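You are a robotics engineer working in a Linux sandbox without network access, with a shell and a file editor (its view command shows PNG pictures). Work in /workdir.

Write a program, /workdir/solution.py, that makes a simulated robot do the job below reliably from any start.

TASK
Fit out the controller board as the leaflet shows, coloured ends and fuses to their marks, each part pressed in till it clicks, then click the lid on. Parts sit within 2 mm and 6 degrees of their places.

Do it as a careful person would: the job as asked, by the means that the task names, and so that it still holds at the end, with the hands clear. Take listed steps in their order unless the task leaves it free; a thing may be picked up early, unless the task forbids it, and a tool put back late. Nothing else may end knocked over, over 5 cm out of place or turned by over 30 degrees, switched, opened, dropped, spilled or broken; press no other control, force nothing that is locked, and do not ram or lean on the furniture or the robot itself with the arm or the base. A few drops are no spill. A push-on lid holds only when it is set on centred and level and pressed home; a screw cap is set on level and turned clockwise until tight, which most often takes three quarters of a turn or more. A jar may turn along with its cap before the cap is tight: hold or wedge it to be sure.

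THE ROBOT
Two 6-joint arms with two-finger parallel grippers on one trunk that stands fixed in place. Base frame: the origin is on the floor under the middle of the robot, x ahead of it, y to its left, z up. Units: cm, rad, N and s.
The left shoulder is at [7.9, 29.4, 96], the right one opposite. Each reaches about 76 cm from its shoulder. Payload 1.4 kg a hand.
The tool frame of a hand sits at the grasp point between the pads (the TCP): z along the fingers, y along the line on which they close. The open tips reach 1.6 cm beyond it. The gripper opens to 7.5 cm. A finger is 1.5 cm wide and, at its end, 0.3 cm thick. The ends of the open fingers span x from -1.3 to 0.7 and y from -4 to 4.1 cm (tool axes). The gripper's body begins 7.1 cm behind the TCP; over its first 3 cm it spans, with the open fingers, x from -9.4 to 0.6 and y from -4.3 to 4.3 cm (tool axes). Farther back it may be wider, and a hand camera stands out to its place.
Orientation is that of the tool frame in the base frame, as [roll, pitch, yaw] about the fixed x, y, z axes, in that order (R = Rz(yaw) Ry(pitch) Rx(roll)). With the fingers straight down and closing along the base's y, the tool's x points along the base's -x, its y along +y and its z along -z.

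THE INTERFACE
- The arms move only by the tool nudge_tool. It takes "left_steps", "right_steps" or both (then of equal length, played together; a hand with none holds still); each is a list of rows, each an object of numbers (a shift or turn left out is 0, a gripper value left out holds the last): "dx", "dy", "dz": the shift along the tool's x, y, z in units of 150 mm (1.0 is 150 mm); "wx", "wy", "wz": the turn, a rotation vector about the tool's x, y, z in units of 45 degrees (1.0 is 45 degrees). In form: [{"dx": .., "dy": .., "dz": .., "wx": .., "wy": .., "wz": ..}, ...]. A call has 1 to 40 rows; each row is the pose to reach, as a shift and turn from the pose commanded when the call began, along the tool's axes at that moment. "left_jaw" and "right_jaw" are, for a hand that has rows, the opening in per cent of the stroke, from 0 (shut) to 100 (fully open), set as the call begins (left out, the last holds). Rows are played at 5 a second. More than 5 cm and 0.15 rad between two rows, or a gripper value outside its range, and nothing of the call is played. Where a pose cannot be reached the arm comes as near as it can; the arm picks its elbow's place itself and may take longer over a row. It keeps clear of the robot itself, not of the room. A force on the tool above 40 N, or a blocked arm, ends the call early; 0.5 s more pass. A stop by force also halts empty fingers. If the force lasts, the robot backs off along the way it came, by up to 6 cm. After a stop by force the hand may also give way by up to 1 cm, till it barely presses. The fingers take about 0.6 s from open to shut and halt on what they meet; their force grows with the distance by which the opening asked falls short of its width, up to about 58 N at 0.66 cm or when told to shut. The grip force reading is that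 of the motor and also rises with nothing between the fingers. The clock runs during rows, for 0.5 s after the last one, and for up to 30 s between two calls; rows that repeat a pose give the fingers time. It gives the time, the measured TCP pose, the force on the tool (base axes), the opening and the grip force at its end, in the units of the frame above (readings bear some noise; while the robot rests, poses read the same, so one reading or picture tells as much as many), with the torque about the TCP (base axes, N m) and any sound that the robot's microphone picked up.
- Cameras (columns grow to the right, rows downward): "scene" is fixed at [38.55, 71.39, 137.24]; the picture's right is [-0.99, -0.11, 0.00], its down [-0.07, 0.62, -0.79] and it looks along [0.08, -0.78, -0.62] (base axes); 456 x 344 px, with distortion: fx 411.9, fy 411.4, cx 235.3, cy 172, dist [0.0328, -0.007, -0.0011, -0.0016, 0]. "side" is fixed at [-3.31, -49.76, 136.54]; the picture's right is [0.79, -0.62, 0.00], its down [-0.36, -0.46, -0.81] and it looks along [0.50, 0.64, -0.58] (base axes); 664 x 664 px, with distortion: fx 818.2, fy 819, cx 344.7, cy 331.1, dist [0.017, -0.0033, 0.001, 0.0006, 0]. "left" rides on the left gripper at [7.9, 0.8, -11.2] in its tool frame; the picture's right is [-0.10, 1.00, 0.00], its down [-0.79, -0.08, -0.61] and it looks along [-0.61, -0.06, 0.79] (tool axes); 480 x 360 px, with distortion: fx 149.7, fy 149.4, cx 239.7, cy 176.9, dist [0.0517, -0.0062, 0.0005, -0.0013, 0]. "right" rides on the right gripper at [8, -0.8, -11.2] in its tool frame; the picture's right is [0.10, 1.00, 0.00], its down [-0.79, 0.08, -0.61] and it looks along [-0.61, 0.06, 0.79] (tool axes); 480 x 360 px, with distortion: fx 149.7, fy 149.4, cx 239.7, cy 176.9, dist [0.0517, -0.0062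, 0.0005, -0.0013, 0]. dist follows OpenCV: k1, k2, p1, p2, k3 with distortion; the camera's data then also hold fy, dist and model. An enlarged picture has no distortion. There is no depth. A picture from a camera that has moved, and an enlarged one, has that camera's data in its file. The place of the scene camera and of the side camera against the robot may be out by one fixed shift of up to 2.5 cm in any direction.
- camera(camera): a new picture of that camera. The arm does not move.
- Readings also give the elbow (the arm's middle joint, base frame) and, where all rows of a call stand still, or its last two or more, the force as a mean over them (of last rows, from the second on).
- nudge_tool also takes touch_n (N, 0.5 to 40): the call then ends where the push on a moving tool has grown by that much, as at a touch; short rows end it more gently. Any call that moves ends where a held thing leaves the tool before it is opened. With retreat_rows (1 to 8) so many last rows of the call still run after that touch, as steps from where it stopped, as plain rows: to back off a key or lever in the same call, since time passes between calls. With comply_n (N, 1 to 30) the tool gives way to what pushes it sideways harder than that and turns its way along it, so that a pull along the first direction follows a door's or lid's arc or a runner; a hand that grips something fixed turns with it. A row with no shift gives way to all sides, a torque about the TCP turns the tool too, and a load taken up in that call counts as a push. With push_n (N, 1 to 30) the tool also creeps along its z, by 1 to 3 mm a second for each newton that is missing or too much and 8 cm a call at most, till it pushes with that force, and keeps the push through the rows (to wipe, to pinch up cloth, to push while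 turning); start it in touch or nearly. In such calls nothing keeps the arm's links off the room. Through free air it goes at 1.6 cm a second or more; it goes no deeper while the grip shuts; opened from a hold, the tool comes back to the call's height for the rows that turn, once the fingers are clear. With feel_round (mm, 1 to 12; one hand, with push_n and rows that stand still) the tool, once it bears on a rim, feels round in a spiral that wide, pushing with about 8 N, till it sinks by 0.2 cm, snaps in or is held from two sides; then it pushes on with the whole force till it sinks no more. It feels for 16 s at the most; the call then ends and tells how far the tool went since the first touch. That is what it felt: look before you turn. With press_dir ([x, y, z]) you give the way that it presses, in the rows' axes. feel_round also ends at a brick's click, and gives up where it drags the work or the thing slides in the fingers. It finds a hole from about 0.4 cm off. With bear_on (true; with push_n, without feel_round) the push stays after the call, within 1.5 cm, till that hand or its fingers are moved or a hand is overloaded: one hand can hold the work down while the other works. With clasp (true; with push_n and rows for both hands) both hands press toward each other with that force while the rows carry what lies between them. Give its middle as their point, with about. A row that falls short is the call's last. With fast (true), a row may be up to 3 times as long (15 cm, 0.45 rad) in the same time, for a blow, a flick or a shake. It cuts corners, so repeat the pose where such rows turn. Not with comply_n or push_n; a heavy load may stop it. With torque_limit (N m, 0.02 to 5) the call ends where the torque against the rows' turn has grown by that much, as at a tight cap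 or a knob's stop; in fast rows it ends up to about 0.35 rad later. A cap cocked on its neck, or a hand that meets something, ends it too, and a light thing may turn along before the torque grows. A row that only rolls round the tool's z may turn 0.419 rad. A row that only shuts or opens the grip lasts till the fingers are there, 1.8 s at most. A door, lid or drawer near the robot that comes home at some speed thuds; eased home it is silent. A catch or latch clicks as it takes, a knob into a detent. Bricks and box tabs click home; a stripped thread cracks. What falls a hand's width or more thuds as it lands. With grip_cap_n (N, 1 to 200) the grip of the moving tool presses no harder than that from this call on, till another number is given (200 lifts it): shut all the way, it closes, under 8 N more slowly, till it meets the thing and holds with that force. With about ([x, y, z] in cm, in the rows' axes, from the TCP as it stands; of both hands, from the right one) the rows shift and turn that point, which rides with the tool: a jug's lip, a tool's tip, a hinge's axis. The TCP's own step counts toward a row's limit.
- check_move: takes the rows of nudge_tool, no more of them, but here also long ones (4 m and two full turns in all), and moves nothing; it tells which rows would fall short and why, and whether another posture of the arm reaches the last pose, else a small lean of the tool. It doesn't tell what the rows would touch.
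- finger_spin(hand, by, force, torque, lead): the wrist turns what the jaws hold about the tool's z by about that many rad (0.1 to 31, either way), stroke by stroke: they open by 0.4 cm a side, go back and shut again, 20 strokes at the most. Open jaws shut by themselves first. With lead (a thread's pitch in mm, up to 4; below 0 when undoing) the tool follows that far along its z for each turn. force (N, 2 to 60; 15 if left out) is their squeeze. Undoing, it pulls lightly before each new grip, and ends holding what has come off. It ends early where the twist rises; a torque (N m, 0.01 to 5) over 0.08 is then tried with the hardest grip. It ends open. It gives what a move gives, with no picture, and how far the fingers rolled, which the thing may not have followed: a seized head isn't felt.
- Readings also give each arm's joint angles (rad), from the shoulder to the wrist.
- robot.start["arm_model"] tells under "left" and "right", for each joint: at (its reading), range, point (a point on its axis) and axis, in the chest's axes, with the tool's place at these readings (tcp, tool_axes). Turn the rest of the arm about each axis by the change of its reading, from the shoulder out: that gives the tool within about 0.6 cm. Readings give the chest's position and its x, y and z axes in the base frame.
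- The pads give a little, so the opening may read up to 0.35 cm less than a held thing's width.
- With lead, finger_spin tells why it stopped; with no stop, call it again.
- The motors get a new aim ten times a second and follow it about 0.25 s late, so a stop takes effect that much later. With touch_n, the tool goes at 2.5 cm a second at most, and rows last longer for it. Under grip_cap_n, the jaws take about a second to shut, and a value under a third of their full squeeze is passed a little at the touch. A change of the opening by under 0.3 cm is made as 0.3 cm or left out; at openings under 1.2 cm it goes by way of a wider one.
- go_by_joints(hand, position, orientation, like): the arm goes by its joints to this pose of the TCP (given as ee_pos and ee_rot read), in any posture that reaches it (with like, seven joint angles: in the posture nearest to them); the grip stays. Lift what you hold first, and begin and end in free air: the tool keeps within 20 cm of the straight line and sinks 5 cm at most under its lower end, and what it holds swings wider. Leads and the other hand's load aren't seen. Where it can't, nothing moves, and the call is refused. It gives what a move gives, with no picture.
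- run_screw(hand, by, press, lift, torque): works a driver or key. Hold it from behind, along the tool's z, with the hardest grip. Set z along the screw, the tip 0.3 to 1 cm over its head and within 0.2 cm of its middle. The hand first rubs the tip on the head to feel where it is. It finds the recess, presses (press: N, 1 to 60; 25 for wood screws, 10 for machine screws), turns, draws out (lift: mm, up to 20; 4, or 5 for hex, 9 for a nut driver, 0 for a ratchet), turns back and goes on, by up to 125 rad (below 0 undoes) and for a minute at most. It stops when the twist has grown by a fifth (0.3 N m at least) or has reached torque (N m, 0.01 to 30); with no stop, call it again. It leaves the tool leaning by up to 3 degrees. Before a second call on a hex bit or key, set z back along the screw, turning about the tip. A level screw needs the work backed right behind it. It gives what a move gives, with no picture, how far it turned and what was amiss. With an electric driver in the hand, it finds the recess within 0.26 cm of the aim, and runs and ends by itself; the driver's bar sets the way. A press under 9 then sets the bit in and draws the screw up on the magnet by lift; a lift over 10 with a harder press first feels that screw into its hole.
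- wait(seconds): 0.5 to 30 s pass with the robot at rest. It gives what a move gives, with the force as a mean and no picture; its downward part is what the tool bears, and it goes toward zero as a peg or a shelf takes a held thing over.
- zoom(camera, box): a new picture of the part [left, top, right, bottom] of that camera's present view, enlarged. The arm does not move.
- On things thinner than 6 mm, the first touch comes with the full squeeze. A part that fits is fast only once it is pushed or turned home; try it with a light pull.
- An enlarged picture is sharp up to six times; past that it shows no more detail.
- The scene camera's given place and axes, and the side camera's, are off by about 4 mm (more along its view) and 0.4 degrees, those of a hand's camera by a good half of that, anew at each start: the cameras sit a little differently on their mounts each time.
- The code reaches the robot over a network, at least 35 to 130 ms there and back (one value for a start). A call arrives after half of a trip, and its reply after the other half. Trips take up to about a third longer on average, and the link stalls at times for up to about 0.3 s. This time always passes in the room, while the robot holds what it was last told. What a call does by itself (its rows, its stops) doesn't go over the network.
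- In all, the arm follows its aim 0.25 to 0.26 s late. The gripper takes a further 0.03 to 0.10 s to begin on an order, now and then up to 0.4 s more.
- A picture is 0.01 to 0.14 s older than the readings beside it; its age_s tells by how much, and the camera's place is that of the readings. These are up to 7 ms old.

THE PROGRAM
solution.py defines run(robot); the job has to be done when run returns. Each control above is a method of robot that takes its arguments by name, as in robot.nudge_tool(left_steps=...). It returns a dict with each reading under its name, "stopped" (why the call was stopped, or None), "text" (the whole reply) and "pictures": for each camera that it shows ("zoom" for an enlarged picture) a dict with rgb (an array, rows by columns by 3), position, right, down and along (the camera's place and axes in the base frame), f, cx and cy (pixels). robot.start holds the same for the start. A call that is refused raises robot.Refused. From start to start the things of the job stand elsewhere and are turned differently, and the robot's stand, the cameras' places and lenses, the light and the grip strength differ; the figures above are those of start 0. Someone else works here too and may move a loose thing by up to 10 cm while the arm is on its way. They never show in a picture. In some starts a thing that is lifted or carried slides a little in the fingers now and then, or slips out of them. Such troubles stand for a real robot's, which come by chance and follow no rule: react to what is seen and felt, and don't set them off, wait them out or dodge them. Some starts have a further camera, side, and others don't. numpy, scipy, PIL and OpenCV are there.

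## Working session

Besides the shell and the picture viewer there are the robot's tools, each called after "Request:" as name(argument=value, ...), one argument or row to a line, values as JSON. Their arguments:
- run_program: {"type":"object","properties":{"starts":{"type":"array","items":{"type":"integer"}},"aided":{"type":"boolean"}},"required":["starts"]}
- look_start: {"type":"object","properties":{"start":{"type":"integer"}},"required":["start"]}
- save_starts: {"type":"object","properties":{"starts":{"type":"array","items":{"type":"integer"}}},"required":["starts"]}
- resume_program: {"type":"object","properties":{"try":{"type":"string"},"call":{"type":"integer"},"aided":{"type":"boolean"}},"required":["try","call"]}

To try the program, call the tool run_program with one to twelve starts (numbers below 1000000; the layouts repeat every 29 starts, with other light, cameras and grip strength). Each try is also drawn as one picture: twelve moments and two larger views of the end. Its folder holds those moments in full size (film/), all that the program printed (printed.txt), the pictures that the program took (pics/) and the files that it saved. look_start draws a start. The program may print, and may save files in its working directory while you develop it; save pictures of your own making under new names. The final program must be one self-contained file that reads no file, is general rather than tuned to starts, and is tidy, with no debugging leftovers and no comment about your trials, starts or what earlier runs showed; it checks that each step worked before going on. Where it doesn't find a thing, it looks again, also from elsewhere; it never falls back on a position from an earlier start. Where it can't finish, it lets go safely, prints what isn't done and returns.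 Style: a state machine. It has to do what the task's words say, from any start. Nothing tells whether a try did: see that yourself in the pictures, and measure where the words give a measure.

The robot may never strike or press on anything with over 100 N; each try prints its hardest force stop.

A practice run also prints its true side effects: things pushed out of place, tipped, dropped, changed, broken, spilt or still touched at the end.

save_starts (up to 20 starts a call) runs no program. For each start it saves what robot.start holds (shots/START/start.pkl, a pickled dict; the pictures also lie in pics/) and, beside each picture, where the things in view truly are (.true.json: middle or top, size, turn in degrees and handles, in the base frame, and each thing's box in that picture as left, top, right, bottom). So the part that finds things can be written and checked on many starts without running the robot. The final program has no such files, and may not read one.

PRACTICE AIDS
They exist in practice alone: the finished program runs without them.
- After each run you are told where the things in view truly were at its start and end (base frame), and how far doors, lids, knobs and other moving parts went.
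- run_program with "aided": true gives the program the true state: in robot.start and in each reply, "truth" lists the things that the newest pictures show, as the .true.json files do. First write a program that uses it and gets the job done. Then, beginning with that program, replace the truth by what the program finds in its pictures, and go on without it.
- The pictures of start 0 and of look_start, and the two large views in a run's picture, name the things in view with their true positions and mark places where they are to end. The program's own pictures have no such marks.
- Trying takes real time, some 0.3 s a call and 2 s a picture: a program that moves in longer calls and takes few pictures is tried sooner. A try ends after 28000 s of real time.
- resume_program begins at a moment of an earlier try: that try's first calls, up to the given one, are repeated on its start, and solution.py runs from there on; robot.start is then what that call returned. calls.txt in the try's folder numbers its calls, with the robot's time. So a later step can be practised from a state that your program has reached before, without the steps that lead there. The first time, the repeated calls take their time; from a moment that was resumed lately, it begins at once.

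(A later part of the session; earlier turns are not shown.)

```bash
cd /workdir && cat src/g_plan.py src/h_scene.py; cat dev/trace.py; cat dev/ed.py; cat v/sm.py
```

```text
# ----------------------------------------------------------------------------- planning

DOWN = pose(np.diag([-1.0, 1.0, -1.0]))
PAD = 0.75
BARRED = 100.0
DETOUR = 2.5
HAND_BALLS = np.array([(x, y, -7.6, 0.5) for x in (-8.9, -4.4, 0.1) for y in (-3.8, 0, 3.8)]
                      + [(8.8, 0, -12.2, 2.3), (-4.4, 0, -16.6, 5.0), (-4.4, 0, -24.0, 5.5)])
FINGER_POINTS = np.array([(-0.8, 0.2, 1.6), (0.7, 0.2, 1.6), (-1.3, 0.5, 0.4), (0.7, 0.5, 0.4), (-2.5, 0.75, -1.3),
                          (-0.8, 0.75, -1.3), (0.8, 0.75, -1.3), (-4.0, 1.2, -2.6), (0.9, 1.2, -2.6), (-6.5, 2.0, -4.8)])


def hand(pinch, heading, lean):
    """The tool's pose with its pads at a point, its fingers leaning from straight down toward heading."""
    return shift(*pinch) @ spin(z=heading) @ spin(y=-lean) @ DOWN @ shift(*-PINCH)


class Grasp:
    """A way to hold a part: the tool's pose in the part's axes, and the width between the pads."""

    def __init__(self, heading, lean, middle, floor, width, cost):
        self.lean, self.width = lean, width
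        self.tool = hand((0, middle, floor + PAD * (abs(np.sin(lean)) + np.cos(lean))), heading, lean)
        self.cost = cost + ((lean - 12 * DEG) / (22 * DEG)) ** 2


class Kind:
    """A sort of part.  Its holds, across x and across y, give the y of the pads' middle,
    the lowest that they may reach, the width there and a cost."""

    def __init__(self, name, shape, holds, mouth, seat, two_way=False, upright=None):
        self.name, self.shape, self.mouth, self.seat = name, shape, mouth, seat
        self.upright = upright or shape
        self.turns = [np.eye(4), spin(z=np.pi)] if two_way else [np.eye(4)]
        self.grasps = [Grasp(heading * DEG, lean * DEG, *holds[heading % 180 == 0])
                       for heading in (0, 90, 180, 270) for lean in range(-25, 51, 5)]
        (x0, y0), (x1, y1) = shape.low[:2], shape.high[:2]
        ends = [(x0, y0, 0), (x1, y0, 0), (x1, y1, 0), (x0, y1, 0)]
        self.rim = np.concatenate([np.linspace(a, b, int(norm(np.subtract(a, b)) / 1.5) + 1, endpoint=False)
                                   for a, b in zip(ends, ends[1:] + ends[:1])])


DRIVER = Kind("motor driver", driver_shape(), [(0.25, 1.3, 1.0, 0), (0, 0.9, 1.94, 1)], 1.75, 1.17)
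FUSES = {paint: Kind(f"{paint} fuse", Shape(fuse_solids(paint), 3), [(0, 0.95, 1.8, 3), (0, 0.95, 0.43, 0)], 1.75, 1.17,
                     True, Shape(fuse_solids(paint) + holder_solids(), 4)) for paint in FUSE_SOCKETS}
TERMINAL = Kind("terminal block", terminal_shape(), [(-0.05, 1.15, 1.98, 0), (0, 1.15, 1.32, 0)], 1.9, 1.05)
RELAY = Kind("relay", relay_shape(), [(0, 1.1, 1.73, 0), (0, 1.1, 2.23, 0)], 1.78, 1.17, True)
RADIO = Kind("radio module", radio_shape(), [(0.15, 1.15, 1.69, 0), (0.4, 1.15, 2.3, 0.5)], 1.72, 1.14)
LID = Kind("lid", lid_shape(), [(0, 4.65, 4.9, 0), (0, 4.65, 4.9, 0)], 1.55, 0.8, True)
LEAFLET = [[(DRIVER, socket) for socket in DRIVER_SOCKETS],
           [(FUSES[paint], socket) for paint, socket in FUSE_SOCKETS.items()],
           [(TERMINAL, socket) for socket in TERMINAL_SOCKETS],
           [(RELAY, RELAY_SOCKET), (RADIO, RADIO_SOCKET)],
           [(LID, (0.0, 0.0))]]


class Slot:
    """A place on the board, and the part that has clicked into it."""

    def __init__(self, kind, socket):
        self.kind, self.part = kind, None
        self.seats = [shift(*socket, kind.seat) @ turn for turn in kind.turns]


class Transfer:
    """One carry of a part to a goal in the axes of its ground: into a slot, or else onto the tray."""

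    def __init__(self, cost, part, arm, grasp, ground, goal, slot=None):
        self.cost, self.part, self.arm, self.grasp = cost, part, arm, grasp
        self.ground, self.goal, self.slot = ground, goal, slot


def box_gap(points, thing):
    """How far points lie outside the box around a thing."""
    local = apply(inv(thing.pose), points)
    beyond = np.maximum(thing.shape.low - local, local - thing.shape.high)
    return norm(np.maximum(beyond, 0), axis=-1) + np.minimum(beyond.max(-1), 0)


def shortfall(room, ample, least):
    """A cost that is 0 with ample room, grows as it shrinks, and bars less than the least."""
    part = np.maximum((ample - room) / (ample - least), 0)
    return 4 * part ** 2 + BARRED * (part > 1)


class Planner:
    """Weighs the arms' ways to hold and carry a part, for reach and for room around the hand."""

    def __init__(self, rig, board, tray):
        self.rig, self.board, self.tray = rig, board, tray

    def gaps(self, points, part):
        """The distance from points to the table and to all things on it but the part."""
        gaps = [box_gap(points, thing) for thing in self.rig.known(part, self.board, self.tray)]
        return np.min([points[..., 2] - self.tray.pose[2, 3] - TRAY_FLOOR + 0.1, *gaps], 0)

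    def hand_room(self, tools, openings, part):
        """The room around the fingers and around the rest of the hand, which also keeps
        above whatever may stand to the left and right of the work."""
        fingers = FINGER_POINTS + np.broadcast_to(openings, len(tools))[:, None, None] * np.array([0, 0.5, 0])
        local = np.concatenate([fingers, fingers * (1, -1, 1), np.tile(HAND_BALLS[:, :3], (len(tools), 1, 1))], 1)
        points = local @ tools[:, :3, :3].transpose(0, 2, 1) + tools[:, None, :3, 3]
        gaps, count = self.gaps(points, part), 2 * len(FINGER_POINTS)
        work = np.r_[self.board.corners(), self.tray.corners()]
        balls = points[:, count:]
        aside = np.maximum(work[:, 1].min() - balls[..., 1], balls[..., 1] - work[:, 1].max())
        outside = np.maximum(3.0 - aside, balls[..., 2] - work[:, 2].min() - 7.0)
        return gaps[:, :count].min(1), (np.minimum(gaps[:, count:], outside) - HAND_BALLS[:, 3]).min(1)

    def costs(self, part, places, grasps):
        """The cost of holding a part, per place, arm and grasp."""
        tools = np.array(places)[:, None] @ np.array([grasp.tool for grasp in grasps])
        slack = [np.minimum(arm.slack(tools), arm.slack(shift(z=4.0) @ tools) + 0.3) for arm in self.rig.arms]
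        cost = shortfall(np.stack(slack, 1), 3.5, 1.0) + np.array([grasp.cost for grasp in grasps]) / 2
        place, grasp = np.nonzero((cost < BARRED).any(1))
        if len(place):
            openings = np.array([g.width + 1.0 for g in grasps])
            fingers, rest = self.hand_room(tools[place, grasp], openings[grasp], part)
            cost[place, :, grasp] += (shortfall(fingers, 0.4, 0.0) + shortfall(rest, 2.0, 0.3))[:, None]
        return cost

    def picks(self, part):
        """The cost of taking a part, per arm and grasp; a held part leaves no choice."""
        grasps = part.kind.grasps
        if part.parent not in self.rig.arms:
            return self.costs(part, [part.pose], grasps)[0]
        costs = np.full((2, len(grasps)), BARRED)
        costs[self.rig.arms.index(part.parent), np.argmin([norm(rotation_vector(part.local @ g.tool)) for g in grasps])] = 0
        return costs

    def spots(self, part):
        """Poses on the tray where a part may be stood, and what their tightness costs."""
        half = self.tray.shape.high[:2] - 0.4
        step = 1.0 if part.kind is LID else 2.0
        spots = np.array([flat_pose(x, y, TRAY_FLOOR, yaw * DEG) for x in np.arange(-14, 14.1, step)
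                          for y in np.arange(-11, 11.1, step) for yaw in range(0, 360 // len(part.kind.turns), 30)])
        rims = part.kind.rim @ spots[:, :3, :3].transpose(0, 2, 1) + spots[:, None, :3, 3]
        room = (half - abs(rims[..., :2])).min((1, 2))
        for thing in self.rig.known(part, self.tray):
            room = np.minimum(room, box_gap(apply(self.tray.pose, rims + (0, 0, 0.3)), thing).min(1))
        cost = shortfall(room, 1.8, 0.6) / 2
        return spots[room > 0.6], cost[room > 0.6]

    def transfer(self, part, costs, ground, goals, slot=None):
        goal, arm, grasp = np.unravel_index(costs.argmin(), costs.shape)
        return Transfer(costs.min(), part, self.rig.arms[arm], part.kind.grasps[grasp], ground, goals[goal], slot)

    def plan(self, parts, slots):
        """The next carry toward filling the slots, by way of a spot on the tray where that is easier."""
        picks = [self.picks(part) for part in parts]
        fits = [self.costs(None, [self.board.pose @ seat for seat in slot.seats], slot.kind.grasps) for slot in slots]
        table = np.array([[min((pick + fit).min(), pick.min() + fit.min() + DETOUR + 1) if part.kind is slot.kind else 1e6
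                           for slot, fit in zip(slots, fits)] for part, pick in zip(parts, picks)])
        i, j = min(zip(*linear_sum_assignment(table)), key=lambda pair: table[pair])
        part, slot = parts[i], slots[j]
        best = self.transfer(part, picks[i] + fits[j], self.board, slot.seats, slot)
        if part.kind not in FUSES.values() and best.cost > picks[i].min() + fits[j].min() + DETOUR:
            best = min(filter(None, (best, self.detour(part, fits[j]))), key=lambda transfer: transfer.cost)
        return best if best.cost < BARRED else None

    def detour(self, part, fits=None):
        """A carry to the spot on the tray from which the part is best fitted, given what that costs."""
        spots, onward = self.spots(part)
        if not len(spots):
            return None
        stands = self.costs(part, self.tray.pose @ spots, part.kind.grasps)
        if fits is not None:
            onward = onward + (stands + fits.min(0)).min((1, 2)) + DETOUR
        best = self.transfer(part, self.picks(part) + stands + onward[:, None, None], self.tray, spots)
        return best if best.cost < BARRED else None


# ----------------------------------------------------------------------------- scene

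TABLE_BELOW_CHEST = 22.0
RESTING = doubt((0.4, 0.4, 0.02), (0.15, 0.15, 3))
VAGUE = doubt((1.5, 1.5, 0.02), (0.1, 0.1, 6))


class Scene:
    """The things of the job, and how they are found in pictures."""

    def __init__(self, rig):
        self.rig = rig
        level = rig.robot.start["chest position"][2] - TABLE_BELOW_CHEST
        self.table = Frame(rig.belief, shift(z=level), doubt((0, 0, 1.5), 0))
        self.board, self.tray = rig.add(board_shape()), rig.add(tray_shape())
        self.parts = [rig.add(kind.shape, kind) for step in LEAFLET for kind, _ in step]
        self.lid = self.parts[-1]
        self.holders = {kind: rig.add(Shape(holder_solids())) for kind in FUSES.values()}

    @property
    def level(self):
        return self.table.pose[2, 3]

    def floor(self, point):
        """The height over the table of what a part would rest on there."""
        inside = (abs(apply(inv(self.tray.pose), point)[:2]) < self.tray.shape.high[:2]).all()
        return TRAY_FLOOR if inside or not self.tray.parent else 0.0

    def missing(self):
        return [part for part in self.parts[:-1] if not part.parent]

    def rest(self, thing, T, covariance):
        """Believe that a thing stands upright about there."""
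        height = self.floor(T[:3, 3]) - thing.shape.low[2] if thing.kind else 0.0
        thing.place(self.table, flat_pose(*T[:2, 3], height, yaw_of(T)), covariance)

    def seek_large(self, arm, view, thing, middle, half):
        """Where within the arms' reach a view may show the board, the tray or the lid."""
        patch = Patch(view, (*middle[:2], self.level + 1), half, half / 90, self.rig.bodies(arm)[:2])
        matches = patch.seek(thing.shape, [shift(z=self.level)], 15 * DEG, 4)
        return [match for match in matches if match.share > 0.2
                and min(norm(match.pose[:2, 3] - one.chain.base[:2]) for one in self.rig.arms) < 66]

    def confirm_large(self, arm, thing):
        """Find a thing anew in an enlarged picture around where it is thought to be."""
        view = arm.snap(thing.corners(4.0))
        for match in self.seek_large(arm, view, thing, thing.middle, 30)[:1]:
            self.rest(thing, match.pose, VAGUE)
            if self.rig.observe(arm, view, thing, 0.55).found:
                return self.rig.observe(arm, arm.snap(thing.corners(1.0)), thing, 0.55).found
        return False

    def candidates(self, arm, middle, half, kinds):
        """An enlarged picture around a point, and in it the best match for each unknown thing."""
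        middle = np.array([*middle[:2], self.level + 1.7])
        view = arm.snap(middle + half * np.array([(np.cos(a), np.sin(a), 0) for a in np.arange(8) * np.pi / 4]))
        patch = Patch(view, middle, half, 0.05 + half / 200, self.rig.bodies(arm))
        matches = [(match, kind) for kind in dict.fromkeys(kinds)
                   for match in patch.seek(kind.upright, [shift(z=self.level + TRAY_FLOOR)], 30 * DEG, 7)]
        taken, found = [part.middle for part in self.parts[:-1] if part.parent], []
        for match, kind in sorted(matches, key=lambda pair: -pair[0].area * pair[0].share):
            spot = apply(match.pose, (kind.upright.low + kind.upright.high) / 2)
            if match.share > 0.18 and all(norm(spot - other) > 1.8 for other in taken):
                taken.append(spot)
                found.append((match, kind, spot))
        return view, found

    def spot_parts(self, arm, middle):
        """Look for the missing parts around a point, and then closely at each likely spot."""
        for _, likely, spot in self.candidates(arm, middle, 12.0, [part.kind for part in self.missing()])[1]:
            if likely not in [part.kind for part in self.missing()]:
                continue
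            view, found = self.candidates(arm, spot, 4.0, [part.kind for part in self.parts[:-1]])
            for match, kind, centre in found:
                part = next((part for part in self.missing() if part.kind is kind), None)
                if part and match.share > 0.33 and norm(centre - spot) < 2:
                    part.shape = kind.upright
                    self.rest(part, match.pose, RESTING)
                    if not self.rig.observe(arm, view, part, 0.5).found:
                        part.parent = None

    def confirm_part(self, arm, view, part):
        """Measure a part in a close view, and make sure of which way round it is."""
        part.loosen(RESTING)
        if len(part.kind.turns) == 1:
            guess, rates = part.seen_from(arm.camera)
            middle = (part.shape.low + part.shape.high) / 2
            flip = shift(*middle) @ spin(z=np.pi) @ shift(*-middle)
            counts = [measure(view, part.shape, T, self.rig.belief.spread(rates), self.rig.bodies(arm, part), 0).count
                      for T in (guess, guess @ flip)]
            if counts[1] > counts[0]:
                part.place(self.table, part.local @ flip, RESTING)
        return self.rig.observe(arm, view, part).found


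# ---- dev tracing
import re, pickle, time, sys, traceback
np.set_printoptions(precision=2, suppress=True, linewidth=200)
LOG=[]
def say(*a): LOG.append(' '.join(str(x) for x in a))
def tw(T):
    t=twist_of(T); return '[%5.2f %5.2f %5.2f|%4.1f %4.1f %4.1f]'%(*t[:3],*t[3:]/DEG)
def extra(r):
    return ' / '.join(l for l in r['text'].split('\n') if l and not l.startswith(('left_','right_','chest','time','left joints','right joints')))
class Rec:
    def __init__(s, robot):
        s.robot=robot; s.start=robot.start; s.Refused=robot.Refused; s.log=[]; s.truth=robot.start.get('truth'); s.npic=0
    def strip(s,r):
        r=dict(r); r['pictures']={k:{a:b for a,b in p.items() if a!='rgb'} for k,p in (r.get('pictures') or {}).items()}; return r
    def __getattr__(s,n):
        def f(**k):
            r=getattr(s.robot,n)(**k); s.log.append((n,k,s.strip(r)))
            if r.get('truth'): s.truth=r['truth']
            if r.get('pictures'): s.npic+=1
            elif n=='nudge_tool':
                h='left' if 'left_steps' in k else 'right'
                s.last='F%s w%.2f'%(np.array(r.get(h+'_mean force',r[h+'_wrist_force'])).round(0),r[h+'_grip_width'])
                if extra(r) and not re.fullmatch("stops so far[^/]*",extra(r)): say('    !',len(s.log),extra(r)[:200])
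            return r
        return f
    def save(s): pickle.dump((s.strip(s.start),s.log),open('rec.pkl','wb'))
JOB=[None]
def _trace(name):
    f=getattr(Job,name)
    def g(self):
        JOB[0]=self; say(' ',name,'#%d'%len(self.rig.robot.log)); r=f(self)
        t=self.transfer
        if name=='choose' and t and r.__name__=='approach':
            say('==',t.part.kind.name,t.arm.side,'head %d lean %d cost %.1f'%(round(yaw_of(t.grasp.tool@inv(DOWN))/DEG),round(t.grasp.lean/DEG),t.cost),'at',t.part.pose[:3,3].round(1),'to','slot' if t.slot else 'tray',(t.ground.pose@t.goal)[:2,3].round(1))
        return r
    g.__name__=name; setattr(Job,name,g)
_n=list(Job.__dict__)
for n in _n[_n.index('calibrate'):]:
    if not n.startswith('_'): _trace(n)
_obs=Rig.observe
def _observe(self,arm,view,thing,*a,**k):
    f=_obs(self,arm,view,thing,*a,**k); j=JOB[0]
    s='    p%d %s %.2f/%d%s'%(self.robot.npic,thing.kind.name[:5] if thing.kind else 'board' if thing is j.scene.board else 'other',f.share,f.count,'' if f.found else ' MISS')
    if thing is j.part and j.transfer:
        G=j.transfer.grasp.tool
        if thing.parent is j.scene.table: s+=' tool'+tw(inv(thing.pose)@j.arm.pose@inv(G))
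        else:
            if norm(j.offset()[:2,3])<3: s+=' off'+tw(j.offset())
            if thing.parent is j.arm: s+=' held'+tw(G@thing.local)
        s+=' '+self.robot.last
    elif thing is not j.scene.board or not j.transfer: s+=' at(%.1f %.1f %.2f %.0f)'%(*thing.pose[:3,3],yaw_of(thing.pose)/DEG)
    if LOG[-1].startswith('    p%d '%self.robot.npic): LOG[-1]+=s[s.index(' ',5):]
    else: say(s)
    return f
Rig.observe=_observe
_of=Rig.observe_fingers
def _ofn(self,arm):
    f=_of(self,arm); say('    p%d fingers %.2f/%d'%(self.robot.npic,f.share,f.count),arm.camera.local[:3,3]); return f
Rig.observe_fingers=_ofn
_run=run
def run(robot):
    robot=Rec(robot); t0=time.process_time()
    try: _run(robot)
    except Exception: say(traceback.format_exc()); raise
    finally:
        say('cpu',time.process_time()-t0,'pics',robot.npic)
        if type(robot.robot).__name__!='Replay': robot.save(); open('trace.txt','w').write('\n'.join(LOG)+'\n')
def sub(f,a,b,n=1):
    f='/workdir/src/'+f+'.py' if '.' not in f else f
    s=open(f).read(); assert s.count(a)>=1,(f,a); assert n!=1 or s.count(a)==1,(f,a,s.count(a)); open(f,'w').write(s.replace(a,b))
def cut(f,a,b,new):
    f='/workdir/src/'+f+'.py' if '.' not in f else f
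    s=open(f).read(); i=s.index(a); j=s.index(b,i) if b else len(s); open(f,'w').write(s[:i]+new+s[j:])
import sys,re
for d in sys.argv[1:]:
    print(d); cur=''
    for l in open(d+'/trace.txt'):
        if l.startswith('=='):
            print(cur); w=l.split(); i=w.index('head'); cur=' %s %s%s/%s%s'%(w[1][:5],w[i-1][0].upper(),w[i+1],w[i+3],'>' if ' tray ' in l else ':')
        elif l.startswith('    p'): cur+='?' if 'MISS' in l else '.'
        elif l.startswith('    !'): cur+='*' if l.strip().endswith('heard: snap') and 'stop' not in l else '!{'+l.strip()[2:70]+'}'
        elif re.match(r'  \w+ #',l):
            n=l.split()[0]; cur+=' '+{'approach':'a','straddle':'s','take':'t','carry':'c','align':'A','press':'P','release':'r','inspect':'i','choose':'','set_down':'d'}.get(n,n.upper())
        elif l.startswith('cpu'): cur+='\n '+l.strip()
    print(cur)
```

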